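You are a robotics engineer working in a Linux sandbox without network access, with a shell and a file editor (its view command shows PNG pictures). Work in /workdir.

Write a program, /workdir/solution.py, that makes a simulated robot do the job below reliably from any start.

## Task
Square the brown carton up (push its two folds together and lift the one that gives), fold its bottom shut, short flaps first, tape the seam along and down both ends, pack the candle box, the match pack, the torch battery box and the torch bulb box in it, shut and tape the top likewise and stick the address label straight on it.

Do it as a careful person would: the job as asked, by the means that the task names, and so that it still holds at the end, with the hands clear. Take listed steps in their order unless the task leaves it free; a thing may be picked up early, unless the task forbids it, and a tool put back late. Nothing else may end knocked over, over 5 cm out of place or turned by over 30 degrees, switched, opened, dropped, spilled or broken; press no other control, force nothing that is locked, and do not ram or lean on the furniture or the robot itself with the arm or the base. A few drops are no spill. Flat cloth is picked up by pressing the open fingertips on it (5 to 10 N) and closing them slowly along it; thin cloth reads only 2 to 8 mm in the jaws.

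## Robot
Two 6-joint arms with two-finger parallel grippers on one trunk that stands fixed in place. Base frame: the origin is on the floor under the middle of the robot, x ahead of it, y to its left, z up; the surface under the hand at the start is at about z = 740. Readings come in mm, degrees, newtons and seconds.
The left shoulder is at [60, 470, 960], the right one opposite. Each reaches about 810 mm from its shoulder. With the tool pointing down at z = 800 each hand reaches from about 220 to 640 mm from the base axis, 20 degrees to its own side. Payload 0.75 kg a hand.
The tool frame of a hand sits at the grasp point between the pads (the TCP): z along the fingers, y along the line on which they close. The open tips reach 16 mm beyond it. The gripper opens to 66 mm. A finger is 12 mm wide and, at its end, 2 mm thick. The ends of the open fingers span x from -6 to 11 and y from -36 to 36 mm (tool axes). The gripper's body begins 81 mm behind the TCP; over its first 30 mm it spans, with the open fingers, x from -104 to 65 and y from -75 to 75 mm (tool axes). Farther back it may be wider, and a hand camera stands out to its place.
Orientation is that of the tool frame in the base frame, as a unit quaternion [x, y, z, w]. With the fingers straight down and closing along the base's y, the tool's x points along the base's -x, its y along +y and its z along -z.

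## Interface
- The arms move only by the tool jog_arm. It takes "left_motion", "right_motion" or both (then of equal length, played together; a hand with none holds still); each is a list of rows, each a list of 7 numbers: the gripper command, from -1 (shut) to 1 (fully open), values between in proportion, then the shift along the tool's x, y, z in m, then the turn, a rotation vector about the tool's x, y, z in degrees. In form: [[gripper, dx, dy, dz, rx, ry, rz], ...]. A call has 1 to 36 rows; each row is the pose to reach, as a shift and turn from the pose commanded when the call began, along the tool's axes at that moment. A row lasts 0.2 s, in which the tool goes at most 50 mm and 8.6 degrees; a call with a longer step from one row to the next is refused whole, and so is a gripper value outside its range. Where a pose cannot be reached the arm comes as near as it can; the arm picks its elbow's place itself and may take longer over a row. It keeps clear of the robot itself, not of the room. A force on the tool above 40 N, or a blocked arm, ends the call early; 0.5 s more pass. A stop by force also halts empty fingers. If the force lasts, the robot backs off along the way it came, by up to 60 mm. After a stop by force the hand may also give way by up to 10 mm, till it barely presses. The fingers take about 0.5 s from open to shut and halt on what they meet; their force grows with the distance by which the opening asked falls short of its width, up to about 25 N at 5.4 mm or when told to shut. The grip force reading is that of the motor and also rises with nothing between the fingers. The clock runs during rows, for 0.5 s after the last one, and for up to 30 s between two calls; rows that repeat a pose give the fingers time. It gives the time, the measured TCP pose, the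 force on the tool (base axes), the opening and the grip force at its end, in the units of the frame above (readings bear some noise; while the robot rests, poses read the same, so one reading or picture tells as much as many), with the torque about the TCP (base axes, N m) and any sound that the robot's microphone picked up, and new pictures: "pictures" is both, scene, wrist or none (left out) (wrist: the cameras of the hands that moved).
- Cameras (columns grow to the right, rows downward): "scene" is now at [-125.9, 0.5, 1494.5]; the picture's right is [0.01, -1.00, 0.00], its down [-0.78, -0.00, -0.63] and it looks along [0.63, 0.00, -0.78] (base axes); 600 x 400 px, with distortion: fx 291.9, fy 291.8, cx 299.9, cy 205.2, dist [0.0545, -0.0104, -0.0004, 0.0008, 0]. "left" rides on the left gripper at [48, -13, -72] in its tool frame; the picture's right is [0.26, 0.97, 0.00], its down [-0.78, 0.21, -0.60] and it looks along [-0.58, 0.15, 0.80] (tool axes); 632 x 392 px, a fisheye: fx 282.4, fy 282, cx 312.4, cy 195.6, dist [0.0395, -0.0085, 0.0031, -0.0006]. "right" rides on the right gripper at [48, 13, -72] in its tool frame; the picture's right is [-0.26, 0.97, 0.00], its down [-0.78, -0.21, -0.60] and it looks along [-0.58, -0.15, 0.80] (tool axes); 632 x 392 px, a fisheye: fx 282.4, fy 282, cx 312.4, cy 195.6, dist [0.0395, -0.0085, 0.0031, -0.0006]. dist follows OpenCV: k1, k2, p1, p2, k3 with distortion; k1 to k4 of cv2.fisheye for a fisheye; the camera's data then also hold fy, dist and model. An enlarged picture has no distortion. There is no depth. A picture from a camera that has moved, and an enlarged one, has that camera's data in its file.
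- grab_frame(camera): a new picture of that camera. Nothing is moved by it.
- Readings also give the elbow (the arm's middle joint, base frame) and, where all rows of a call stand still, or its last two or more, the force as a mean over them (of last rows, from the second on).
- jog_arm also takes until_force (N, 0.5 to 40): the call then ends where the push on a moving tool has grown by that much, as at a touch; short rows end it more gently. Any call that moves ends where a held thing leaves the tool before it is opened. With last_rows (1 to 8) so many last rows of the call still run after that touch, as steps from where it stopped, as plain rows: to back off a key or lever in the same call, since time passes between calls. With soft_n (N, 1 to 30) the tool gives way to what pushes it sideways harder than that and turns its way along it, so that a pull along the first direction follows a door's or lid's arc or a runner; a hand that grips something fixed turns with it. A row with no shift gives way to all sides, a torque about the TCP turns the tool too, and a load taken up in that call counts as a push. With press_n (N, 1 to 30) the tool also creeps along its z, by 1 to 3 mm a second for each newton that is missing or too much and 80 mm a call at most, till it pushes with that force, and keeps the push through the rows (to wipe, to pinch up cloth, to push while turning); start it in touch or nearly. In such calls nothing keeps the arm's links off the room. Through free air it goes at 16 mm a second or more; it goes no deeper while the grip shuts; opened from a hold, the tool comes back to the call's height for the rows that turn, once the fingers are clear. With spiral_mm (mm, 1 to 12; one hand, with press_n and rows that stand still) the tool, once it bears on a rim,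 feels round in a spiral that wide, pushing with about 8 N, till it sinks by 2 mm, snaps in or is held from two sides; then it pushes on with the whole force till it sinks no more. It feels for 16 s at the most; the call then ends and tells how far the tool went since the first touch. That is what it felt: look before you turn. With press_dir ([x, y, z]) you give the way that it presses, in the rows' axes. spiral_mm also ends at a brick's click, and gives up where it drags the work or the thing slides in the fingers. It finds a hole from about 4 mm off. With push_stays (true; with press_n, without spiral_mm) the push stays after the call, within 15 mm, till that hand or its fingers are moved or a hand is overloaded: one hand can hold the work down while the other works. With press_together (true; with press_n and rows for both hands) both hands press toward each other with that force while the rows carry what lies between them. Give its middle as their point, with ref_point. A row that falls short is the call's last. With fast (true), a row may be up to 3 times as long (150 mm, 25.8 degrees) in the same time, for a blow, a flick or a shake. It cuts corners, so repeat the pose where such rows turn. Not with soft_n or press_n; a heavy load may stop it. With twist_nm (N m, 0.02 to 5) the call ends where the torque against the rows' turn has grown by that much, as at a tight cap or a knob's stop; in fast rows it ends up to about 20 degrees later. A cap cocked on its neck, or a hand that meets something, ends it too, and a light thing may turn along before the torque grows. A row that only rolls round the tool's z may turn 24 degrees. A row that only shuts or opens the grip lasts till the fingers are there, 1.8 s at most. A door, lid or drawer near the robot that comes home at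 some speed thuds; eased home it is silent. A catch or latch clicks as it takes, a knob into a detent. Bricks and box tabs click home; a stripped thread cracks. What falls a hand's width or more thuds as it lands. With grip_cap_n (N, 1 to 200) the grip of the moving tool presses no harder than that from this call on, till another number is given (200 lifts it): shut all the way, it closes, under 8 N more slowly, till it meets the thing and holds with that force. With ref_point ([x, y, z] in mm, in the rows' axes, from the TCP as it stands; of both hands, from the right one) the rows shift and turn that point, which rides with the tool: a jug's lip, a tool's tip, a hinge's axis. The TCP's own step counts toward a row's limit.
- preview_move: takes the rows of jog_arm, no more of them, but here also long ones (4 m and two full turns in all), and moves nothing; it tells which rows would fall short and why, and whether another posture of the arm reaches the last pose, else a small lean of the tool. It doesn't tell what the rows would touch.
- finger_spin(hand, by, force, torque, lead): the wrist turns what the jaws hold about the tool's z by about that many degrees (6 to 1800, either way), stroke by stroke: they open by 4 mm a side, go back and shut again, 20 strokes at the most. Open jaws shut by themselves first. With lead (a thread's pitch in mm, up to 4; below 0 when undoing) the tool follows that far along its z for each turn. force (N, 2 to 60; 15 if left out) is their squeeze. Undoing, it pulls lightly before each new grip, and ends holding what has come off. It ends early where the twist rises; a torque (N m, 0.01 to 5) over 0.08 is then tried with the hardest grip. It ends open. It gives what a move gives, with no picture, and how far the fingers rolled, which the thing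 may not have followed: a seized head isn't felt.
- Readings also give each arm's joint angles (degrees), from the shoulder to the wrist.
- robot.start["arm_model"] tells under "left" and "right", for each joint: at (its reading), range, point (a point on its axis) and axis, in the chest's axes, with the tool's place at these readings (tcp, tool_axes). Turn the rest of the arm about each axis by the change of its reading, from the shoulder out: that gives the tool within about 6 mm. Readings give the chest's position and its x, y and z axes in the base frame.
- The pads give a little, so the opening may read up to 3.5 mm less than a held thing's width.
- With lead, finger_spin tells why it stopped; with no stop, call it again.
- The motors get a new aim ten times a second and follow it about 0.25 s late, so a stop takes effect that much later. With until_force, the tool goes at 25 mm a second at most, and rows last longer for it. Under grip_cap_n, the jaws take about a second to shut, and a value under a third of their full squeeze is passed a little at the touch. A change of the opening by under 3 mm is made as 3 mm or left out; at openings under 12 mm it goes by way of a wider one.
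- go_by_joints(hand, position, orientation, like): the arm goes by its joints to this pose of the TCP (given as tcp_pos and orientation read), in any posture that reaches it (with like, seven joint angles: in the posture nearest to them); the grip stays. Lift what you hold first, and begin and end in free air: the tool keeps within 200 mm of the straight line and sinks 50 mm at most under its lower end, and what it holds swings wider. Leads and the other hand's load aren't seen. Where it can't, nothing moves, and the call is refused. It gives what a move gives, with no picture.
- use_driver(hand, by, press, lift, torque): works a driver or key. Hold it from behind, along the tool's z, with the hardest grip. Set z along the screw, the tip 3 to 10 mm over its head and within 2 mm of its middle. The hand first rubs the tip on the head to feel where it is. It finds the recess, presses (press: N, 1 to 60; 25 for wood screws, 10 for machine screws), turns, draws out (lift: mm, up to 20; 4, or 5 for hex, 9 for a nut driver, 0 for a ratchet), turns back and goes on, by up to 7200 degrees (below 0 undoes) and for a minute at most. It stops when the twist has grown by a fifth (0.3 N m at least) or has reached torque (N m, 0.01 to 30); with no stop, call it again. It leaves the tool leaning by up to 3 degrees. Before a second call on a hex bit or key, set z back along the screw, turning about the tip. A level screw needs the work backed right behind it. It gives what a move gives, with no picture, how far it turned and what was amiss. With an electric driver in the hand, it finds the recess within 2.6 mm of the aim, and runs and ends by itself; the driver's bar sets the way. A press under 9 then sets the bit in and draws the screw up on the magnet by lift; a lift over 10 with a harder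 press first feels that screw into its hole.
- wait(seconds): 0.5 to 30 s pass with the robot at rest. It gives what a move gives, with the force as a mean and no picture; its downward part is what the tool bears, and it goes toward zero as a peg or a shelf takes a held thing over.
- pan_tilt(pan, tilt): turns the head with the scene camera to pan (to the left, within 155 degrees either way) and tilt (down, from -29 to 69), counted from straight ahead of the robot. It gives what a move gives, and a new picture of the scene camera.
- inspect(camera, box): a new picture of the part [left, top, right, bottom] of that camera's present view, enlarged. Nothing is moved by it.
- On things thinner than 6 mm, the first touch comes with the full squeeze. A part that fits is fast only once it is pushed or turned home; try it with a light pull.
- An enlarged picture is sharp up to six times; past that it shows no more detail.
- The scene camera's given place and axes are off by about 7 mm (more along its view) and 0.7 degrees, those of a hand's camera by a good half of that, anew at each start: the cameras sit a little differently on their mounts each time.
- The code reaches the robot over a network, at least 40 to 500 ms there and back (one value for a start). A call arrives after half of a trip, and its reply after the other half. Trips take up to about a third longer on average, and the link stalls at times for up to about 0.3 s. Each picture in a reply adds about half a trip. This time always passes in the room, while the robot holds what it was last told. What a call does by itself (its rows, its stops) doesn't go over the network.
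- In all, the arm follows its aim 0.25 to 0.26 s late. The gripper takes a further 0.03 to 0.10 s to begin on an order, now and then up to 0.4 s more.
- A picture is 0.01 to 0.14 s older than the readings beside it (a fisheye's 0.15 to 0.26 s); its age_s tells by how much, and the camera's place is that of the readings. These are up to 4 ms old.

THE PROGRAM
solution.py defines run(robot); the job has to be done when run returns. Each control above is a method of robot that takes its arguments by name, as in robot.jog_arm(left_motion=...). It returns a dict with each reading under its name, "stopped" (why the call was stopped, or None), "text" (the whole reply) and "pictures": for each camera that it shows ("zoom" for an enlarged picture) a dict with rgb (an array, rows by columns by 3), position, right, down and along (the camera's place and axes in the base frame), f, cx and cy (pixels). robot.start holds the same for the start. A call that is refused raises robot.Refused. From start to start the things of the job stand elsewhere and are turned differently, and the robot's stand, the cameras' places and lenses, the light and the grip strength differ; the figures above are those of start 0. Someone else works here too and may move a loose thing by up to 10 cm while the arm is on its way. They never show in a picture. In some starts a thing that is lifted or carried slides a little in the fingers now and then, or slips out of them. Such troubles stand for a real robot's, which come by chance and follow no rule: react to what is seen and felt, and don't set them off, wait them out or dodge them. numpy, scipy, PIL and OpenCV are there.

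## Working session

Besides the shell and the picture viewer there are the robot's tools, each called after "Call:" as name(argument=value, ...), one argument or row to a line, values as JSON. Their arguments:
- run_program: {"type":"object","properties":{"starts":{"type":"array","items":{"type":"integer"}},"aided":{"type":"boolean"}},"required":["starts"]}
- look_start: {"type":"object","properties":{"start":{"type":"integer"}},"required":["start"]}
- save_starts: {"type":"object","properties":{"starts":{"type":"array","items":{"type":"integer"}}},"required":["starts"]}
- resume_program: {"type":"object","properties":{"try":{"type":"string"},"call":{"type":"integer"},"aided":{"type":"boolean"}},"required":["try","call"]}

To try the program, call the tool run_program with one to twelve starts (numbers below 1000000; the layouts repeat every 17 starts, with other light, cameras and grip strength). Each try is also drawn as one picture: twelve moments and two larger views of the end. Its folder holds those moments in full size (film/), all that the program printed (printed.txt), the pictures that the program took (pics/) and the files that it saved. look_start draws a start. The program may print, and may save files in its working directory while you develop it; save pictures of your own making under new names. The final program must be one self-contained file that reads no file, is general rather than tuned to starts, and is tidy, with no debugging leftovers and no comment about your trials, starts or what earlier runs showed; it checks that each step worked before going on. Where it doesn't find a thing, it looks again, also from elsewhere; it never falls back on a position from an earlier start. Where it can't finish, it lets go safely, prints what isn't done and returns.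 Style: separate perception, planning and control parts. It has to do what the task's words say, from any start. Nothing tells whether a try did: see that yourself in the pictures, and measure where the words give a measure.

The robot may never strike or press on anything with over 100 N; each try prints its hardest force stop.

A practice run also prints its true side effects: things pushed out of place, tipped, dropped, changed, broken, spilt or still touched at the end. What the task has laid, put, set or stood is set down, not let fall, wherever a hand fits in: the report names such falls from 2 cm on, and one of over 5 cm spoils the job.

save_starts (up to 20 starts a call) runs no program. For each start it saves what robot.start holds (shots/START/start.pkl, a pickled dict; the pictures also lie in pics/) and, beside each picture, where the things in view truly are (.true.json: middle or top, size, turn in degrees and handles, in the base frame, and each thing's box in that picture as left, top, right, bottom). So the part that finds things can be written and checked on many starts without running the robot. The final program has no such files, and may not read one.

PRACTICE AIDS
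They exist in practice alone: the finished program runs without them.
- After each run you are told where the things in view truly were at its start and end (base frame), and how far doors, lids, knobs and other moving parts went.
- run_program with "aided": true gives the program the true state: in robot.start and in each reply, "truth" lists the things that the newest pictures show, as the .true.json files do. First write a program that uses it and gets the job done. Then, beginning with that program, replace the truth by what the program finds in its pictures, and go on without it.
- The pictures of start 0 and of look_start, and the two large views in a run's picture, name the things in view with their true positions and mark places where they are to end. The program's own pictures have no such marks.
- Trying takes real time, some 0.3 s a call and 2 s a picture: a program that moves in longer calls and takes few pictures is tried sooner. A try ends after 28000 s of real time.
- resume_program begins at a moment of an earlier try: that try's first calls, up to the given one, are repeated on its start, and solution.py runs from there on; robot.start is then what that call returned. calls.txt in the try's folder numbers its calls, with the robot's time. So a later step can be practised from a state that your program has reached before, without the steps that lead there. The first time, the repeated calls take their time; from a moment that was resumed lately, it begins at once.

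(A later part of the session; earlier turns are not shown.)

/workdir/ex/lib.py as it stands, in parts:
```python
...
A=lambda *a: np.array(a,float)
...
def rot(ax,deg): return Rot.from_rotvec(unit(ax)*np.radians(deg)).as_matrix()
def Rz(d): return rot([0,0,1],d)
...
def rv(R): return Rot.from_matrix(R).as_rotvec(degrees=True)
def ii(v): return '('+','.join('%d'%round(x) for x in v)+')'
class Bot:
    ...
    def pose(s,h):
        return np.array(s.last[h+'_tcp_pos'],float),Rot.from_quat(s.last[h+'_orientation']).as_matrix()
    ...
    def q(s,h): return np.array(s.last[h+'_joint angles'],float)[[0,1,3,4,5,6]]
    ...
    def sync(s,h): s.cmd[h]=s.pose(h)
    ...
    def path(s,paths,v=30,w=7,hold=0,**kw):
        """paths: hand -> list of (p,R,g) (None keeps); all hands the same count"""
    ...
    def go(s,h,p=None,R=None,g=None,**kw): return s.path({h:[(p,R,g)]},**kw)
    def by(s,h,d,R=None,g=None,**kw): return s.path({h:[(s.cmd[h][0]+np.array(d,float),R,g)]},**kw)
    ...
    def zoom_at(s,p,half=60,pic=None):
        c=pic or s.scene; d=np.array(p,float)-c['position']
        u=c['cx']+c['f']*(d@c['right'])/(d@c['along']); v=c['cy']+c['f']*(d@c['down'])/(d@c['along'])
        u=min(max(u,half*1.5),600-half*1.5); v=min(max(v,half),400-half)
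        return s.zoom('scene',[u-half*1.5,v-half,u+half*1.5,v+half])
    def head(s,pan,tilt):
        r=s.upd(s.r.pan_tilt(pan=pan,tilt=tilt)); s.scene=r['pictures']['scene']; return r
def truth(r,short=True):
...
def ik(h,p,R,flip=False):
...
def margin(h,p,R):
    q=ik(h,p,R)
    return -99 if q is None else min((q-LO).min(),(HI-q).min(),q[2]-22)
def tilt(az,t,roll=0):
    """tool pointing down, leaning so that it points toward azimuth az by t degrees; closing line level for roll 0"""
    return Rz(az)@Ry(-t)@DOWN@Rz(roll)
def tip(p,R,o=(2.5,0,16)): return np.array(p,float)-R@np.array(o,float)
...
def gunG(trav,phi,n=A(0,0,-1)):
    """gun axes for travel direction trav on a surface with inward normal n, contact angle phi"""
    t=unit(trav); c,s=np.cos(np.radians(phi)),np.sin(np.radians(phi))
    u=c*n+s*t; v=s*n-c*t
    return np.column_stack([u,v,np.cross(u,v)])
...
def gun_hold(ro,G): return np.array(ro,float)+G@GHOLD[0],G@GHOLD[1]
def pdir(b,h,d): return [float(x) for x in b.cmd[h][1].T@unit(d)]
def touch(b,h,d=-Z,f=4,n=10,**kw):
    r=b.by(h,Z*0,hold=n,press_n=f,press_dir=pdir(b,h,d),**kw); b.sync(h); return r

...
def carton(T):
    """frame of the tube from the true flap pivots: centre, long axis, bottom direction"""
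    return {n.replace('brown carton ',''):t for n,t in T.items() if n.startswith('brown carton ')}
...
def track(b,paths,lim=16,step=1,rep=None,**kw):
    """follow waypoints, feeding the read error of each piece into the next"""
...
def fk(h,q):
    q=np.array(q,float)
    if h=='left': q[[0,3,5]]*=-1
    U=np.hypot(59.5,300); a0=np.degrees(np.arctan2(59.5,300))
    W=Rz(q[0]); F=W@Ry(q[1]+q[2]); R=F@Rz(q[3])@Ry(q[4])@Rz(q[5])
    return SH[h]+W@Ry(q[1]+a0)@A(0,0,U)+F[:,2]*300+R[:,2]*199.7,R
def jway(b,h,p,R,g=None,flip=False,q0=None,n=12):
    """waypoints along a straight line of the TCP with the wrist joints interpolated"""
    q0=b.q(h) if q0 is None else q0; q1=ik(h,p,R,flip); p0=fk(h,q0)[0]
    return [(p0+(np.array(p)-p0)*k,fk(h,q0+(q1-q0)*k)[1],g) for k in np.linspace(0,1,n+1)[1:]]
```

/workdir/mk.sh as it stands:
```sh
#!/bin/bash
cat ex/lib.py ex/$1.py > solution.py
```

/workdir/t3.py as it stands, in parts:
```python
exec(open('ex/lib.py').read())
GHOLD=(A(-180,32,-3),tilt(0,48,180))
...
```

View /workdir/m.png

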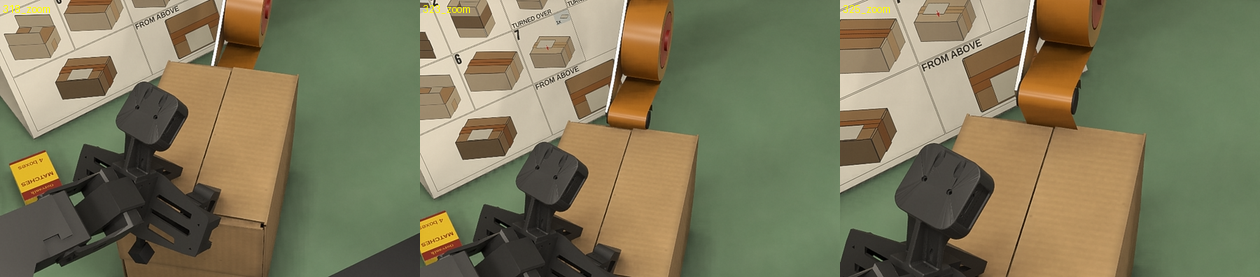

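```bash
cd /workdir
cat > ex/e25.py <<'E'
def run(robot):
    global GHOLD
    GHOLD=(A(-180,32,-3),tilt(0,48,180))
    b=Bot(robot); m=A(357,-247,924); h='right'; t=Rz(141)[:,0]; e2=Rz(51)[:,0]; b.g[h]=-1; b.g['left']=0.5
    b.head(-27,45); look=lambda p=m,k=55: truth(b.zoom_at(p,k))
    def roller():
        p,R=b.pose(h); return p-R@GHOLD[1].T@GHOLD[0]
    def rep(tag,end=''):
        d=roller()-m; print(tag,'s=%.1f z=%.1f y=%.1f'%(d@t,d[2],d@e2),ii(b.last[h+'_force']),b.last['stopped'] or '',b.last.get('sound') or '',end=end)
    P=lambda s,z,al: gun_hold(m+t*s+Z*z,Rz(2 if al>0 else 0)@gunG(t,al))
    def slide(s,al,f=4,v=4):
        off=Z*(roller()[2]-m[2]-12); b.sync(h); w=P(s,12,al)
        return b.path({h:[(w[0]+off,w[1])]},v=v,w=2,hold=2,press_n=f,press_dir=pdir(b,h,-Z))
    def creep(d,L):
        s0=roller()@d; lag=0
        for i in range(25):
            b.by(h,d*3); s=roller()@d; lag=max(0,lag+2.6-(s-s0)); s0=s
            if lag>L and i>3: break
        rep('c%d lag %.1f'%(i,lag))
    track(b,{h:[P(-114,28,25)]},v=4,w=3); touch(b,h,f=4); rep('top','\n')
    slide(-25,0); rep('top','\n')
    b.sync('left'); b.by('left',Z*50+t*20); RL=tilt(-88,70,0); pl=tip(m+e2*40-t*5,RL)
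    b.path({'left':jway(b,'left',pl+Z*50+A(-5,130,0),RL,-1)},w=6)
    slide(40,-25); rep('top','\n'); slide(100,-52); rep('top'); look()
    track(b,{'left':[(pl+Z*45,RL,-1),(pl+Z*20,RL,-1)]}); touch(b,'left',f=16,n=12,push_stays=True); b.rep('hold',['left']); look()
    touch(b,h,f=4,n=3); z0=roller()[2]; b.by(h,-Z*5)
    for i in range(25):
        b.by(h,t*3-Z*(1 if z0-roller()[2]>1 else 0))
        if z0-roller()[2]>7: break
    rep('corner %d'%i); look(m+t*100,45)
    b.by(h,-Z*8,v=3); rep('in','\n'); creep(-t,4); look(m+t*100,45)
    b.by(h,-t*7-Z*8,v=3); rep('down','\n')
    for i in range(8):
        b.by(h,-Z*min(15,58+(roller()[2]-z0+12)),v=3); rep('down','\n')
        if roller()[2]-z0+12<-54: break
    look(m+t*100,45)
    for i in range(3):
        p,R=b.cmd[h]; ro=p-R@GHOLD[1].T@GHOLD[0]; M=rot(np.cross(-Z,t),8)
        b.go(h,ro+M@(p-ro)+t*(2 if i else 0),M@R,v=4,w=2); rep('tilt'); look(m+t*100,45)
    b.by(h,t*40,v=4); rep('away'); look(m+t*100,45)
    b.sync('left'); b.by('left',Z*50); b.by('left',A(0,200,40))
    b.by(h,Z*120+t*10,v=10); track(b,{h:[P(100,90,-10),P(-120,90,0)]},v=15,w=3); look(m+t*60,50)
E
./mk.sh e25
```

```text
(no output)
```

Call:
resume_program(
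  try="050_start7",
  call=273,
  aided=true,
)

```text
start 7: the program ran to its end; ended at 643 s after 73 calls; force stops 4, the hardest at 40 N; side effects: gp gun is still touched; picture: runs/051_start7/film.png
truly, at the start (base frame, mm): brown carton middle [330.0, -265.0, 742.0], turned -90.0 degrees; candle box middle [289.0, 45.0, 758.0], turned -2.0 degrees; brown carton inside top [285.0, -265.0, 823.0], turned -90.0 degrees; match pack middle [525.0, -58.0, 755.0], turned 92.0 degrees; torch battery box middle [397.0, 58.0, 755.0], turned -83.0 degrees; torch bulb box middle [463.0, 220.0, 757.0], turned -5.0 degrees; address label middle [541.0, 89.0, 815.0], turned -95.0 degrees; brown carton left wall middle [330.0, -230.0, 748.0], turned to 2.0 degrees (shut 90.0, open 0.0); brown carton left top flap middle [417.0, -231.0, 748.0], turned to 0.0 degrees (shut 90.0, open 0.0); brown carton left bottom flap middle [243.0, -230.0, 748.0], turned to 0.0 degrees (shut 90.0, open 0.0); brown carton front top flap middle [421.0, -266.0, 742.0], turned to 0.0 degrees (shut 90.0, open 0.0); brown carton front bottom flap middle [238.0, -265.0, 742.0], turned to 0.0 degrees (shut 90.0, open 0.0); label feeder middle [566.0, 87.0, 777.0], turned -95.0 degrees; brown carton back wall middle [328.0, -425.0, 751.0], turned to 178.0 degrees (shut 90.0, open 0.0); brown carton back top flap middle [420.0, -426.0, 751.0], turned to 0.0 degrees (shut 90.0, open 0.0); brown carton back bottom flap middle [237.0, -425.0, 751.0], turned to 0.0 degrees (shut 90.0, open 0.0)
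truly, at the end (base frame, mm): brown carton middle [233.0, -155.0, 871.0], turned -69.0 degrees; candle box middle [281.0, 70.0, 758.0], turned -6.0 degrees; brown carton inside top [309.0, -126.0, 916.0], turned -69.0 degrees; match pack middle [525.0, -58.0, 755.0], turned 92.0 degrees; torch battery box middle [397.0, 58.0, 755.0], turned -83.0 degrees; torch bulb box middle [463.0, 220.0, 757.0], turned -5.0 degrees; address label middle [541.0, 89.0, 815.0], turned -95.0 degrees; red tape gun middle [489.0, -354.0, 1153.0], turned 66.0 degrees; brown carton back wall middle [384.0, -91.0, 871.0], turned to 88.1 degrees (shut 90.0, open 0.0); brown carton back bottom flap middle [346.0, -106.0, 922.0], turned to 89.8 degrees (shut 90.0, open 0.0); brown carton left bottom flap middle [282.0, -51.0, 918.0], turned to 89.7 degrees (shut 90.0, open 0.0); label feeder middle [566.0, 87.0, 777.0], turned -95.0 degrees; brown carton left wall middle [266.0, -14.0, 871.0], turned to 91.9 degrees (shut 90.0, open 0.0); brown carton front bottom flap middle [271.0, -140.0, 922.0], turned to 90.0 degrees (shut 90.0, open 0.0); brown carton right bottom flap middle [334.0, -195.0, 918.0], turned to 89.7 degrees (shut 90.0, open 0.0); brown carton left top flap middle [267.0, -15.0, 784.0], turned to 1.3 degrees (shut 90.0, open 0.0)
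truly, parts that move: brown carton left wall turns from 90 (shut) to 0 (open) degrees: 2 at the start, 2 to 92.3 on the way, 91.9 at the end; brown carton left top flap turns from 90 (shut) to 0 (open) degrees: 0 at the start, 0 to 1.3 on the way, 1.3 at the end; brown carton left bottom flap turns from 90 (shut) to 0 (open) degrees: 0 at the start, 0 to 90 on the way, 89.7 at the end; brown carton front top flap turns from 90 (shut) to 0 (open) degrees: 0 at the start, -19.1 to 4.2 on the way, -7.7 at the end; brown carton front bottom flap turns from 90 (shut) to 0 (open) degrees: 0 at the start, 0 to 90.3 on the way, 90 at the end; brown carton back wall turns from 90 (shut) to 0 (open) degrees: 178 at the start, 87.7 to 178 on the way, 88.1 at the end; brown carton back top flap turns from 90 (shut) to 0 (open) degrees: 0 at the start, 0 to 0 on the way, 0 at the end; brown carton back bottom flap turns from 90 (shut) to 0 (open) degrees: 0 at the start, 0 to 90.3 on the way, 89.8 at the end
UTH carton [241, -210, 871] y-54 t90; bbf=90; bw=87; fbf=90; ftf=2; lbf=89; rbf=89; rtf=1; rw=92; gun [383, -291, 933] y-43 t98
corner 24 s=-88.9 z=-143.3 y=-43.5 (9,-14,9)     TRUTH carton [238, -204, 871] y-56 t90; bbf=89; bw=87; fbf=90; ftf=0; lbf=89; rbf=89; rtf=1; rw=92; gun [371, -297, 925] y-47 t100
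in s=-82.9 z=-146.9 y=-37.2 (8,-8,15)  
c4 lag 14.0 s=-81.8 z=-148.6 y=-25.9 (1,-2,15)     TRUTH carton [240, -190, 871] y-57 t90; bbf=89; bw=87; fbf=90; ftf=-3; lbf=89; rbf=89; rtf=1; rw=92; gun [375, -286, 921] y-43 t101
down s=-84.5 z=-149.5 y=-17.5 (-3,-5,23)  
down s=-84.2 z=-152.0 y=-7.2 (0,-2,2) stopped in row 5 (right hand): the force on the tool passed its limit at 40 N (the readings are from after the stop); the commanded pose is now the measured one 
down s=-85.3 z=-153.6 y=4.7 (-2,-8,22)  
down s=-87.9 z=-153.9 y=17.7 (0,-10,38)  
down s=-87.6 z=-153.3 y=20.3 (-3,0,4) stopped in row 2 (right hand): the force on the tool passed its limit at 40 N (the readings are from after the stop); the commanded pose is now the measured one 
down s=-89.1 z=-152.7 y=30.6 (-6,-7,24)  
down s=-88.2 z=-151.2 y=40.1 (-2,0,1) stopped in row 5 (right hand): the force on the tool passed its limit at 40 N (the readings are from after the stop); the commanded pose is now the measured one 
down s=-88.6 z=-150.3 y=49.2 (-7,-7,23)  
down s=-87.8 z=-147.9 y=61.2 (-1,-2,4) stopped in row 5 (right hand): the force on the tool passed its limit at 40 N (the readings are from after the stop); the commanded pose is now the measured one 
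   TRUTH carton [275, -160, 868] y-58 t90; bbf=89; bw=88; fbf=90; ftf=-18; lbf=90; rbf=90; rtf=0; rw=91; gun [407, -261, 915] y-18 t120
tilt s=-85.1 z=-162.8 y=50.6 (1,1,-12)     TRUTH carton [277, -179, 871] y-52 t90; bbf=89; bw=88; fbf=90; ftf=-7; lbf=89; rbf=89; rtf=0; rw=91; gun [418, -278, 906] y-17 t114
tilt s=-79.7 z=-164.7 y=49.5 (0,2,-12)     TRUTH carton [277, -179, 871] y-52 t90; bbf=89; bw=88; fbf=90; ftf=-7; lbf=89; rbf=89; rtf=0; rw=91; gun [430, -289, 905] y-12 t110
tilt s=-77.6 z=-165.1 y=49.6 (2,2,-9)     TRUTH carton [277, -179, 871] y-52 t90; bbf=89; bw=88; fbf=90; ftf=-7; lbf=89; rbf=89; rtf=0; rw=91; gun [443, -301, 902] y-2 t105
away s=-42.3 z=-158.0 y=57.2 (9,6,-7)     TRUTH carton [277, -179, 871] y-52 t90; bbf=89; bw=88; fbf=90; ftf=-7; lbf=89; rbf=89; rtf=0; rw=91; gun [418, -274, 909] y-1 t106
   TRUTH carton [233, -155, 871] y-69 t90; bbf=89; bw=88; fbf=90; lbf=89; ltf=1; lw=91; rbf=89; gun [489, -355, 1153] y64 t91
```

```bash
cd /workdir; python3 mont.py last 4 0.65 $(ls runs/051*/pics | grep png | tail -10 | cut -c1-3 | sed 's/^0*//' | sed '1d;7d')
```

```text
runs/051_start7 (1560, 514) 8
```

View /workdir/m.png

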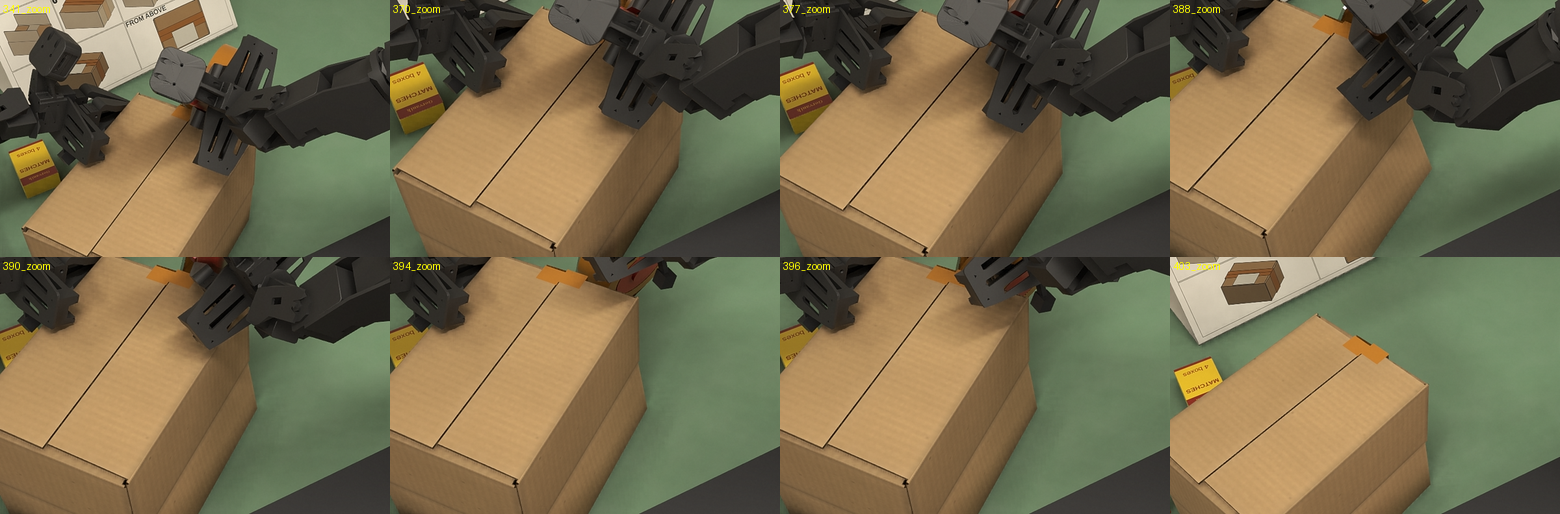

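```bash
cd /workdir; head -8 runs/051*/printed.txt | cut -c1-200
```

```text
top s=-122.0 z=7.6 y=2.4 (14,-3,1)  
top s=-57.6 z=-90.4 y=-5.0 (9,-2,-1)  
top s=-50.5 z=-147.1 y=-6.2 (2,0,-3) stopped in row 34 (right hand): the arm was blocked; the commanded pose is now the measured one 
top s=-72.6 z=-140.8 y=-21.3 (2,2,-2) stopped in row 19 (right hand): the arm was blocked; the commanded pose is now the measured one    TRUTH carton [259, -197, 871] y-43 t90; bbf=90; bw=87; fbf=90; 
#13 hold t=557.2 | L p(436,-183,914) dp(0,0,0) dR(0,0,0) F(9,6,18) w0.0
   TRUTH carton [241, -210, 871] y-54 t90; bbf=90; bw=87; fbf=90; ftf=2; lbf=89; rbf=89; rtf=1; rw=92; gun [383, -291, 933] y-43 t98
corner 24 s=-88.9 z=-143.3 y=-43.5 (9,-14,9)     TRUTH carton [238, -204, 871] y-56 t90; bbf=89; bw=87; fbf=90; ftf=0; lbf=89; rbf=89; rtf=1; rw=92; gun [371, -297, 925] y-47 t100
in s=-82.9 z=-146.9 y=-37.2 (8,-8,15)  
```

```bash
cd /workdir
cat > ex/e26.py <<'E'
def run(robot):
    b=Bot(robot); rng=np.random.default_rng(1); log=[]
    C={'left':(A(380,150,1020),-50),'right':(A(380,-330,1020),20)}
    cur={h:(C[h][0].copy(),A(C[h][1],20,0)) for h in C}
    for i in range(150):
        W={}
        for h in C:
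            while True:
                k=(1,.25,.08)[i%3]
                p=cur[h][0]+rng.normal(size=3)*70*k; a=cur[h][1]+rng.normal(size=3)*A(15,15,25)*k
                R=tilt(*a)
                if (abs(p-C[h][0])<A(170,140,110)).all() and 0<a[1]<75 and abs(a[2])<80 and abs(a[0]-C[h][1])<45 and margin(h,p,R)>8 and ik(h,p,R)[4]>20: break
            cur[h]=(p,a); W[h]=[(p,R,1.)]
        r=b.path(W,v=(30,10,4)[i%3],w=(7,3,1.5)[i%3])
        log.append({h:dict(cmd=b.cmd[h],read=b.pose(h),q=b.q(h),F=r[h+'_force'],T=r[h+'_wrist_torque']) for h in C})
    pickle.dump(log,open('log.pkl','wb')); print(r['text'])
E
./mk.sh e26
```

```text
(no output)
```

Call:
run_program(
  starts=[7,3],
)

```text
start 7: the program ran to its end; ended at 273 s after 150 calls; force stops 0; side effects: none; picture: runs/052_start7/film.png
truly, at the start (base frame, mm): brown carton middle [330.0, -265.0, 742.0], turned -90.0 degrees; candle box middle [289.0, 45.0, 758.0], turned -2.0 degrees; brown carton inside top [285.0, -265.0, 823.0], turned -90.0 degrees; match pack middle [525.0, -58.0, 755.0], turned 92.0 degrees; torch battery box middle [397.0, 58.0, 755.0], turned -83.0 degrees; torch bulb box middle [463.0, 220.0, 757.0], turned -5.0 degrees; address label middle [541.0, 89.0, 815.0], turned -95.0 degrees; brown carton left wall middle [330.0, -230.0, 748.0], turned to 2.0 degrees (shut 90.0, open 0.0); brown carton left top flap middle [417.0, -231.0, 748.0], turned to 0.0 degrees (shut 90.0, open 0.0); brown carton left bottom flap middle [243.0, -230.0, 748.0], turned to 0.0 degrees (shut 90.0, open 0.0); brown carton front top flap middle [421.0, -266.0, 742.0], turned to 0.0 degrees (shut 90.0, open 0.0); brown carton front bottom flap middle [238.0, -265.0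, 742.0], turned to 0.0 degrees (shut 90.0, open 0.0); label feeder middle [566.0, 87.0, 777.0], turned -95.0 degrees; brown carton back wall middle [328.0, -425.0, 751.0], turned to 178.0 degrees (shut 90.0, open 0.0); brown carton back top flap middle [420.0, -426.0, 751.0], turned to 0.0 degrees (shut 90.0, open 0.0); brown carton back bottom flap middle [237.0, -425.0, 751.0], turned to 0.0 degrees (shut 90.0, open 0.0)
truly, at the end (base frame, mm): brown carton middle [330.0, -265.0, 742.0], turned -90.0 degrees; candle box middle [289.0, 45.0, 758.0], turned -2.0 degrees; brown carton inside top [285.0, -265.0, 823.0], turned -90.0 degrees; match pack middle [525.0, -58.0, 755.0], turned 92.0 degrees; torch battery box middle [397.0, 58.0, 755.0], turned -83.0 degrees; torch bulb box middle [463.0, 220.0, 757.0], turned -5.0 degrees; address label middle [541.0, 89.0, 815.0], turned -95.0 degrees; brown carton back top flap middle [420.0, -426.0, 751.0], turned to 0.0 degrees (shut 90.0, open 0.0); brown carton back wall middle [328.0, -425.0, 751.0], turned to 178.0 degrees (shut 90.0, open 0.0); label feeder middle [566.0, 87.0, 777.0], turned -95.0 degrees; brown carton front top flap middle [421.0, -266.0, 742.0], turned to 0.0 degrees (shut 90.0, open 0.0); brown carton back bottom flap middle [237.0, -425.0, 751.0], turned to 0.0 degrees (shut 90.0, open 0.0); brown carton left top flap middle [417.0, -231.0, 748.0], turned to 0.0 degrees (shut 90.0, open 0.0); brown carton left wall middle [330.0, -230.0, 748.0], turned to 2.0 degrees (shut 90.0, open 0.0); red tape gun middle [442.0, -627.0, 769.0], turned -6.0 degrees; brown carton front bottom flap middle [238.0, -265.0, 742.0], turned to 0.0 degrees (shut 90.0, open 0.0)
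truly, parts that move: brown carton left wall turns from 90 (shut) to 0 (open) degrees: 2 at the start, 2 to 2 on the way, 2 at the end; brown carton left top flap turns from 90 (shut) to 0 (open) degrees: 0 at the start, 0 to 0 on the way, 0 at the end; brown carton left bottom flap turns from 90 (shut) to 0 (open) degrees: 0 at the start, 0 to 0 on the way, 0 at the end; brown carton front top flap turns from 90 (shut) to 0 (open) degrees: 0 at the start, 0 to 0 on the way, 0 at the end; brown carton front bottom flap turns from 90 (shut) to 0 (open) degrees: 0 at the start, 0 to 0 on the way, 0 at the end; brown carton back wall turns from 90 (shut) to 0 (open) degrees: 178 at the start, 178 to 178 on the way, 178 at the end; brown carton back top flap turns from 90 (shut) to 0 (open) degrees: 0 at the start, 0 to 0 on the way, 0 at the end; brown carton back bottom flap turns from 90 (shut) to 0 (open) degrees: 0 at the start, 0 to 0 on the way, 0 at the end
  133.8  200.5   23.1 -229.7]
WARN margin right -171 18 19 [  13.5  -59.1  161.8 -345.8   33.2  334.4]
SHORT ['left hand out of reach, approached as far as the arm can: row 1 (row 1: joint 6 at its end (1 is at the shoulder); short by 5.0 mm and 1.0 degrees)']
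WARN margin left -52 21 43 [  49.6    0.6  134.1  198.9   23.8 -227.5]
WARN margin right -177 42 43 [  18.7  -61.2  164.2 -352.2   27.9  342.7]
SHORT ['left hand out of reach, approached as far as the arm can: row 3 (row 3: joint 6 at its end (1 is at the shoulder); short by 5.0 mm and 1.0 degrees)']
WARN margin left -110 13 14 [  71.6   22.8   97.4  285.3   46.5 -229.2]
WARN margin right -62 0 14 [  14.3  -31.6  147.7 -236.8   -4.9  229.8]
SHORT ['left hand out of reach, approached as far as the arm can: row 1 (row 1: joint 6 at its end (1 is at the shoulder); short by 12.0 mm and 5.0 degrees)', "right hand out of reach, approached as far as the arm can: row 1 (row 1: the arm can't take that pose from this posture; short by 8.0 mm and 3.0 degrees)"]
WARN margin left -100 35 36 [  70.    22.8  104.   274.5   47.  -205.1]
SHORT ["right hand out of reach, approached as far as the arm can: row 1 (row 1: the arm can't take that pose from this posture; short by 4.0 mm and 1.0 degrees)"]
WARN margin left -97 68 69 [  71.3   23.1  104.6  272.3   47.7 -202. ]
SHORT ['left hand out of reach, approached as far as the arm can: row 1 (row 1: joint 6 at its end (1 is at the shoulder); short by 4.0 mm and 2.0 degrees)']
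time: 272.9
left_tcp_pos: [391.4, 190.8, 1001.2]
left_orientation: [0.622, 0.599, 0.015, 0.504]
left_force: [-5.4, 5.5, -0.4]
left_wrist_torque: [-0.11, -0.05, -0.21]
left_width: 66.0
left_finger_force: 0.1
left_joint angles: [37.2, -9.2, 0.0, 133.0, 123.5, 7.5, -175.0]
left_elbow: [69.1, 463.9, 1265.9]
left hand out of reach, approached as far as the arm can: row 1 (row 1: joint 6 at its end (1 is at the shoulder); short by 4.0 mm and 2.0 degrees)
right_tcp_pos: [396.2, -402.3, 1017.7]
right_orientation: [-0.156, 0.837, 0.006, 0.524]
right_force: [6.3, 1.7, -2.3]
right_wrist_torque: [-0.02, -0.23, -0.04]
right_width: 66.0
right_finger_force: 0.0
right_joint angles: [11.6, -30.4, 0.0, 148.4, -166.1, 1.3, 156.3]
right_elbow: [-38.0, -490.0, 1249.0]
left joints allow a turn about the tool's z of: [0.0, -350.0]
right joints allow a turn about the tool's z of: [90.0, -340.0]
chest position: [0.1, -0.1, 959.8]
chest axes: [[1.0, 0.0, 0.0], [0.0, 1.0, 0.0], [0.0, 0.0, 1.0]]
head pan, tilt: [-17.8, 55.1]

start 3: the program ran to its end; ended at 256 s after 150 calls; force stops 0; side effects: none; picture: runs/052_start3/film.png
truly, at the start (base frame, mm): brown carton middle [440.0, -270.0, 742.0], turned -90.0 degrees; candle box middle [497.0, -68.0, 758.0], turned -76.0 degrees; brown carton inside top [395.0, -270.0, 823.0], turned -90.0 degrees; match pack middle [437.0, 113.0, 755.0], turned 179.0 degrees; torch battery box middle [341.0, 155.0, 755.0], turned 71.0 degrees; torch bulb box middle [322.0, -9.0, 757.0], turned -62.0 degrees; address label middle [535.0, 50.0, 815.0], turned -90.0 degrees; brown carton front bottom flap middle [349.0, -270.0, 742.0], turned to 0.0 degrees (shut 90.0, open 0.0); brown carton left bottom flap middle [353.0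, -235.0, 748.0], turned to 0.0 degrees (shut 90.0, open 0.0); brown carton left wall middle [440.0, -235.0, 748.0], turned to 2.0 degrees (shut 90.0, open 0.0); brown carton back bottom flap middle [349.0, -430.0, 751.0], turned to 0.0 degrees (shut 90.0, open 0.0); brown carton back wall middle [440.0, -430.0, 751.0], turned to 178.0 degrees (shut 90.0, open 0.0); brown carton left top flap middle [527.0, -235.0, 748.0], turned to 0.0 degrees (shut 90.0, open 0.0); brown carton front top flap middle [531.0, -270.0, 742.0], turned to 0.0 degrees (shut 90.0, open 0.0); brown carton back top flap middle [531.0, -430.0, 751.0], turned to 0.0 degrees (shut 90.0, open 0.0); label feeder middle [561.0, 50.0, 777.0], turned -90.0 degrees
truly, at the end (base frame, mm): brown carton middle [440.0, -270.0, 742.0], turned -90.0 degrees; candle box middle [497.0, -68.0, 758.0], turned -76.0 degrees; brown carton inside top [395.0, -270.0, 823.0], turned -90.0 degrees; match pack middle [437.0, 113.0, 755.0], turned 179.0 degrees; torch battery box middle [341.0, 155.0, 755.0], turned 71.0 degrees; torch bulb box middle [322.0, -9.0, 757.0], turned -62.0 degrees; address label middle [535.0, 50.0, 815.0], turned -90.0 degrees; brown carton back bottom flap middle [349.0, -430.0, 751.0], turned to 0.0 degrees (shut 90.0, open 0.0); brown carton back wall middle [440.0, -430.0, 751.0], turned to 178.0 degrees (shut 90.0, open 0.0); brown carton back top flap middle [531.0, -430.0, 751.0], turned to 0.0 degrees (shut 90.0, open 0.0); label feeder middle [561.0, 50.0, 777.0], turned -90.0 degrees; brown carton front bottom flap middle [349.0, -270.0, 742.0], turned to 0.0 degrees (shut 90.0, open 0.0); brown carton left bottom flap middle [353.0, -235.0, 748.0], turned to 0.0 degrees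 (shut 90.0, open 0.0); brown carton left wall middle [440.0, -235.0, 748.0], turned to 2.0 degrees (shut 90.0, open 0.0); brown carton front top flap middle [531.0, -270.0, 742.0], turned to 0.0 degrees (shut 90.0, open 0.0); brown carton left top flap middle [527.0, -235.0, 748.0], turned to 0.0 degrees (shut 90.0, open 0.0)
truly, parts that move: brown carton front bottom flap turns from 90 (shut) to 0 (open) degrees: 0 at the start, 0 to 0 on the way, 0 at the end; brown carton left bottom flap turns from 90 (shut) to 0 (open) degrees: 0 at the start, 0 to 0 on the way, 0 at the end; brown carton left wall turns from 90 (shut) to 0 (open) degrees: 2 at the start, 2 to 2 on the way, 2 at the end; brown carton back bottom flap turns from 90 (shut) to 0 (open) degrees: 0 at the start, 0 to 0 on the way, 0 at the end; brown carton back wall turns from 90 (shut) to 0 (open) degrees: 178 at the start, 178 to 178 on the way, 178 at the end; brown carton left top flap turns from 90 (shut) to 0 (open) degrees: 0 at the start, 0 to 0 on the way, 0 at the end; brown carton front top flap turns from 90 (shut) to 0 (open) degrees: 0 at the start, 0 to 0 on the way, 0 at the end; brown carton back top flap turns from 90 (shut) to 0 (open) degrees: 0 at the start, 0 to 0 on the way, 0 at the end
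, approached as far as the arm can: row 1 (row 1: joint 6 at its end (1 is at the shoulder); short by 5.0 mm and 1.0 degrees)']
WARN margin left -51 23 43 [  50.3    1.6  134.1  199.9   25.7 -226. ]
WARN margin right -177 42 43 [  18.7  -61.2  164.2 -352.2   27.9  342.7]
SHORT ['left hand out of reach, approached as far as the arm can: row 2 (row 2: joint 6 at its end (1 is at the shoulder); short by 4.0 mm and 1.0 degrees)']
WARN margin left -110 13 14 [  71.6   22.8   97.4  285.3   46.5 -229.2]
WARN margin right -51 0 14 [  13.7  -31.7  146.8 -226.1   -5.1  218.7]
SHORT ['left hand out of reach, approached as far as the arm can: row 1 (row 1: joint 6 at its end (1 is at the shoulder); short by 11.0 mm and 5.0 degrees)', "right hand out of reach, approached as far as the arm can: row 1 (row 1: the arm can't take that pose from this posture; short by 6.0 mm and 2.0 degrees)"]
WARN margin left -100 35 36 [  70.    22.8  104.   274.5   47.  -205.1]
WARN margin right -51 35 36 [  39.9  -31.6  129.2 -189.   -68.7  226.2]
SHORT ['left hand out of reach, approached as far as the arm can: row 2 (row 2: joint 6 at its end (1 is at the shoulder); short by 7.0 mm and 3.0 degrees)']
WARN margin left -97 69 70 [  71.3   23.1  104.6  272.3   47.7 -202. ]
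WARN margin right -48 69 70 [  38.8  -34.1  130.7 -190.   -68.1  222.7]
SHORT ['left hand out of reach, approached as far as the arm can: row 3 (row 3: joint 6 at its end (1 is at the shoulder); short by 5.0 mm and 2.0 degrees)']
time: 256.3
left_tcp_pos: [393.5, 197.1, 999.0]
left_orientation: [0.612, 0.609, 0.01, 0.505]
left_force: [-5.9, 5.2, -0.6]
left_wrist_torque: [-0.27, 0.0, -0.19]
left_width: 65.9
left_finger_force: 0.2
left_joint angles: [36.1, -9.4, 0.0, 133.6, 123.9, 8.3, -174.4]
left_elbow: [68.0, 463.9, 1265.8]
left hand out of reach, approached as far as the arm can: row 3 (row 3: joint 6 at its end (1 is at the shoulder); short by 5.0 mm and 2.0 degrees)
right_tcp_pos: [383.2, -401.0, 1018.6]
right_orientation: [-0.151, 0.86, 0.02, 0.487]
right_force: [2.0, 0.4, -6.1]
right_wrist_torque: [0.15, -0.19, -0.06]
right_width: 65.9
right_finger_force: 0.1
right_joint angles: [11.7, -33.2, 0.0, 146.8, -176.3, -8.2, 168.4]
right_elbow: [-52.0, -493.0, 1244.0]
left joints allow a turn about the tool's z of: [0.0, -350.0]
right joints allow a turn about the tool's z of: [160.0, -200.0]
chest position: [-0.2, -0.1, 959.8]
chest axes: [[1.0, 0.0, 0.0], [0.0, 1.0, 0.0], [0.0, 0.0, 1.0]]
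head pan, tilt: [-9.5, 48.5]
```

```bash
cd /workdir; cat > t4.py <<'E'
exec(open('ex/lib.py').read())
import matplotlib; matplotlib.use('Agg'); import matplotlib.pyplot as plt
fig,ax=plt.subplots(4,6,figsize=(20,11))
row=0
for s in (7,3):
  log=pickle.load(open('runs/052_start%d/log.pkl'%s,'rb'))
  for h in ('left','right'):
    D=[];M=[];Q=[];res=[];prev=None
    for L in log:
        l=L[h]; q=l['q']; qq=[]
        for P in (l['cmd'],l['read']):
            c=[ik(h,*P,f) for f in (0,1)]
            c=[q+(x-q+180)%360-180 for x in c]; qq.append(min(c,key=lambda x:abs(x-q).sum()))
        if prev is not None and abs(q[4])>20 and np.linalg.norm(l['cmd'][0]-l['read'][0])>1e-6:
            D.append(qq[0]-qq[1]); M.append(q-prev); Q.append(q); res.append(qq[1]-q)
        prev=q
    D=np.array(D);M=np.array(M);Q=np.array(Q); print(s,h,len(D),'ik(read)-q',np.median(res,0).round(2),np.std(res,0).round(2))
    for j in range(6):
        ax[row,j].scatter(np.clip(M[:,j],-8,8),D[:,j],c=Q[:,1],s=12); ax[row,j].set_ylim(-3,3); ax[row,j].grid()
    row+=1
plt.tight_layout(); plt.savefig('m.png',dpi=70)
E
python3 t4.py
```

```text
Traceback (most recent call last):
  File "/workdir/t4.py", line 2, in <module>
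    import matplotlib; matplotlib.use('Agg'); import matplotlib.pyplot as plt
    ^^^^^^^^^^^^^^^^^
ModuleNotFoundError: No module named 'matplotlib'
```

View /workdir/m.png

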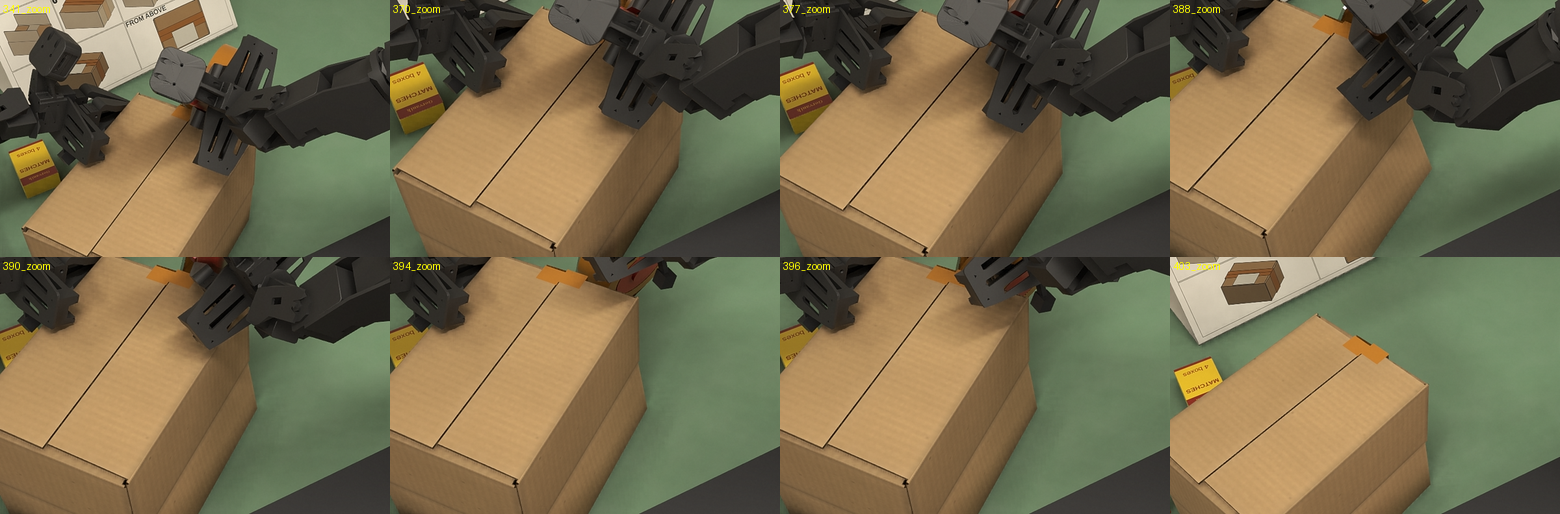

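```bash
cd /workdir; cat > plot.py <<'E'
import numpy as np, cv2
def grid(panels,cols,w=260,h=190,f='m.png'):
    """panels: (x,y,c,xlim,ylim,title)"""
    rows=-(-len(panels)//cols); I=np.full((rows*h,cols*w,3),255,np.uint8)
    for i,(x,y,c,xl,yl,t) in enumerate(panels):
        o=np.array([i%cols*w,i//cols*h]); P=lambda a,b:tuple(int(v) for v in o+[(a-xl[0])/(xl[1]-xl[0])*(w-10)+5,h-5-(b-yl[0])/(yl[1]-yl[0])*(h-10)])
        for g in range(int(np.ceil(yl[0])),int(yl[1])+1):
            if yl[1]-yl[0]<15 or g%10==0: cv2.line(I,P(xl[0],g),P(xl[1],g),(120,)*3 if g==0 else (215,)*3)
        cv2.line(I,P(0,yl[0]),P(0,yl[1]),(120,)*3); c=np.asarray(c,float); c=(c-c.min())/(np.ptp(c)+1e-9)
        for a,b,k in zip(np.clip(x,*xl),np.clip(y,*yl),c): cv2.circle(I,P(a,b),2,(int(255*(1-k)),0,int(255*k)),-1)
        cv2.putText(I,t,tuple(int(v) for v in o+[6,14]),0,.45,(0,120,0))
    cv2.imwrite(f,I)
E
sed -i '/matplotlib/d;/^fig/d;/^plt/d' t4.py; sed -i 's/^row=0/from plot import grid; PP=[]; row=0/; s/ax\[row,j\].scatter.*/PP.append((M[:,j],D[:,j],Q[:,1],(-8,8),(-3,3),"%d %s j%d"%(s,h,j+1)))/' t4.py; echo "grid(PP,6)" >> t4.py; python3 t4.py
```

```text
7 left 133 ik(read)-q [-0.  0. -0.  0. -0.  0.] [0.1 0.  0.1 0.1 0.1 0.1]
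7 right 134 ik(read)-q [ 0.   0.  -0.  -0.  -0.   0.1] [0.1 0.1 0.1 0.1 0.1 0.1]
3 left 134 ik(read)-q [ 0.  0.  0.  0. -0.  0.] [0.  0.1 0.1 0.1 0.1 0.1]
3 right 134 ik(read)-q [-0.   0.   0.  -0.  -0.   0.1] [0.1 0.1 0.1 0.1 0.1 0.1]
```

View /workdir/m.png

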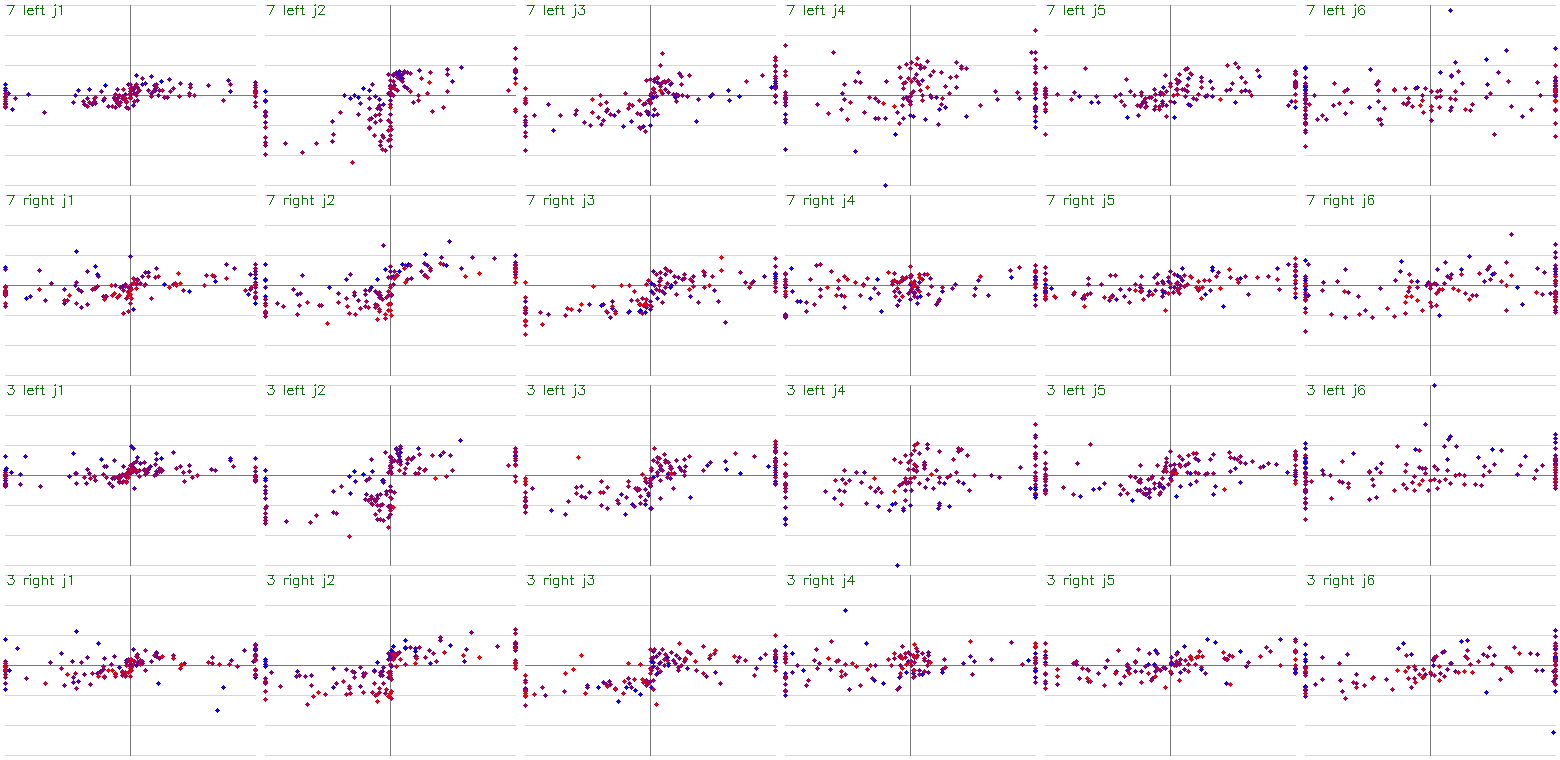

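```bash
cd /workdir; cat > t5.py <<'E'
exec(open('ex/lib.py').read())
from plot import grid
def jac(h,q):
    p,R=fk(h,q); J=np.zeros((6,6))
    for j in range(6):
        d=np.zeros(6); d[j]=.01; p2,R2=fk(h,q+d); J[:3,j]=(p2-p)/1000/np.radians(.01); J[3:,j]=rv(R2@R.T)/.01
    return J
PP=[];P2=[]
for s in (7,3):
  log=pickle.load(open('runs/052_start%d/log.pkl'%s,'rb'))
  for h in ('left','right'):
    D=[];M=[];Q=[];T=[];prev=None;ok=[];good=True
    for L in log:
        l=L[h]; q=l['q']; qq=[]
        for P in (l['cmd'],l['read']):
            c=[ik(h,*P,f) for f in (0,1)]
            c=[q+(x-q+180)%360-180 for x in c]; qq.append(min(c,key=lambda x:abs(x-q).sum()))
        if np.linalg.norm(l['cmd'][0]-l['read'][0])<1e-6: good=False
        if prev is not None and abs(q[4])>20:
            D.append(qq[0]-qq[1]); M.append(q-prev); Q.append(q); T.append(-jac(h,q).T@np.r_[l['F'],l['T']]); ok.append(good)
        prev=q
    D,M,Q,T,ok=map(np.array,(D,M,Q,T,ok)); print(s,h,ok.sum())
    for j in range(6):
        PP.append((M[:,j],T[:,j]*(1,1,1,5,5,5)[j],Q[:,1],(-8,8),(-6,6),"%d %s j%d"%(s,h,j+1)))
        c=np.polyfit(T[ok,j],D[ok,j],1); print('  j%d deg/Nm %.2f off %.2f res %.2f'%(j+1,*c,np.std(D[ok,j]-np.polyval(c,T[ok,j]))),end='')
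    print()
grid(PP,6)
E
python3 t5.py
```

```text
7 left 86
  j1 deg/Nm 0.05 off 0.05 res 0.25  j2 deg/Nm 0.08 off 0.15 res 0.60  j3 deg/Nm 0.17 off -0.28 res 0.34  j4 deg/Nm -0.18 off -0.27 res 0.60  j5 deg/Nm -0.06 off -0.02 res 0.36  j6 deg/Nm 0.05 off 0.13 res 0.56
7 right 86
  j1 deg/Nm 0.05 off 0.05 res 0.35  j2 deg/Nm 0.20 off 0.05 res 0.56  j3 deg/Nm 0.19 off -0.16 res 0.30  j4 deg/Nm -0.27 off -0.15 res 0.39  j5 deg/Nm -0.01 off -0.07 res 0.30  j6 deg/Nm -2.75 off 0.15 res 0.45
3 left 86
  j1 deg/Nm 0.10 off 0.15 res 0.28  j2 deg/Nm 0.04 off 0.08 res 0.63  j3 deg/Nm 0.17 off -0.23 res 0.33  j4 deg/Nm -0.20 off -0.44 res 0.58  j5 deg/Nm -0.05 off -0.11 res 0.39  j6 deg/Nm -1.19 off 0.25 res 0.57
3 right 86
  j1 deg/Nm 0.04 off 0.01 res 0.39  j2 deg/Nm 0.16 off 0.06 res 0.52  j3 deg/Nm 0.19 off -0.19 res 0.30  j4 deg/Nm -0.27 off 0.03 res 0.43  j5 deg/Nm 0.00 off -0.07 res 0.35  j6 deg/Nm 1.09 off -0.06 res 0.52
```

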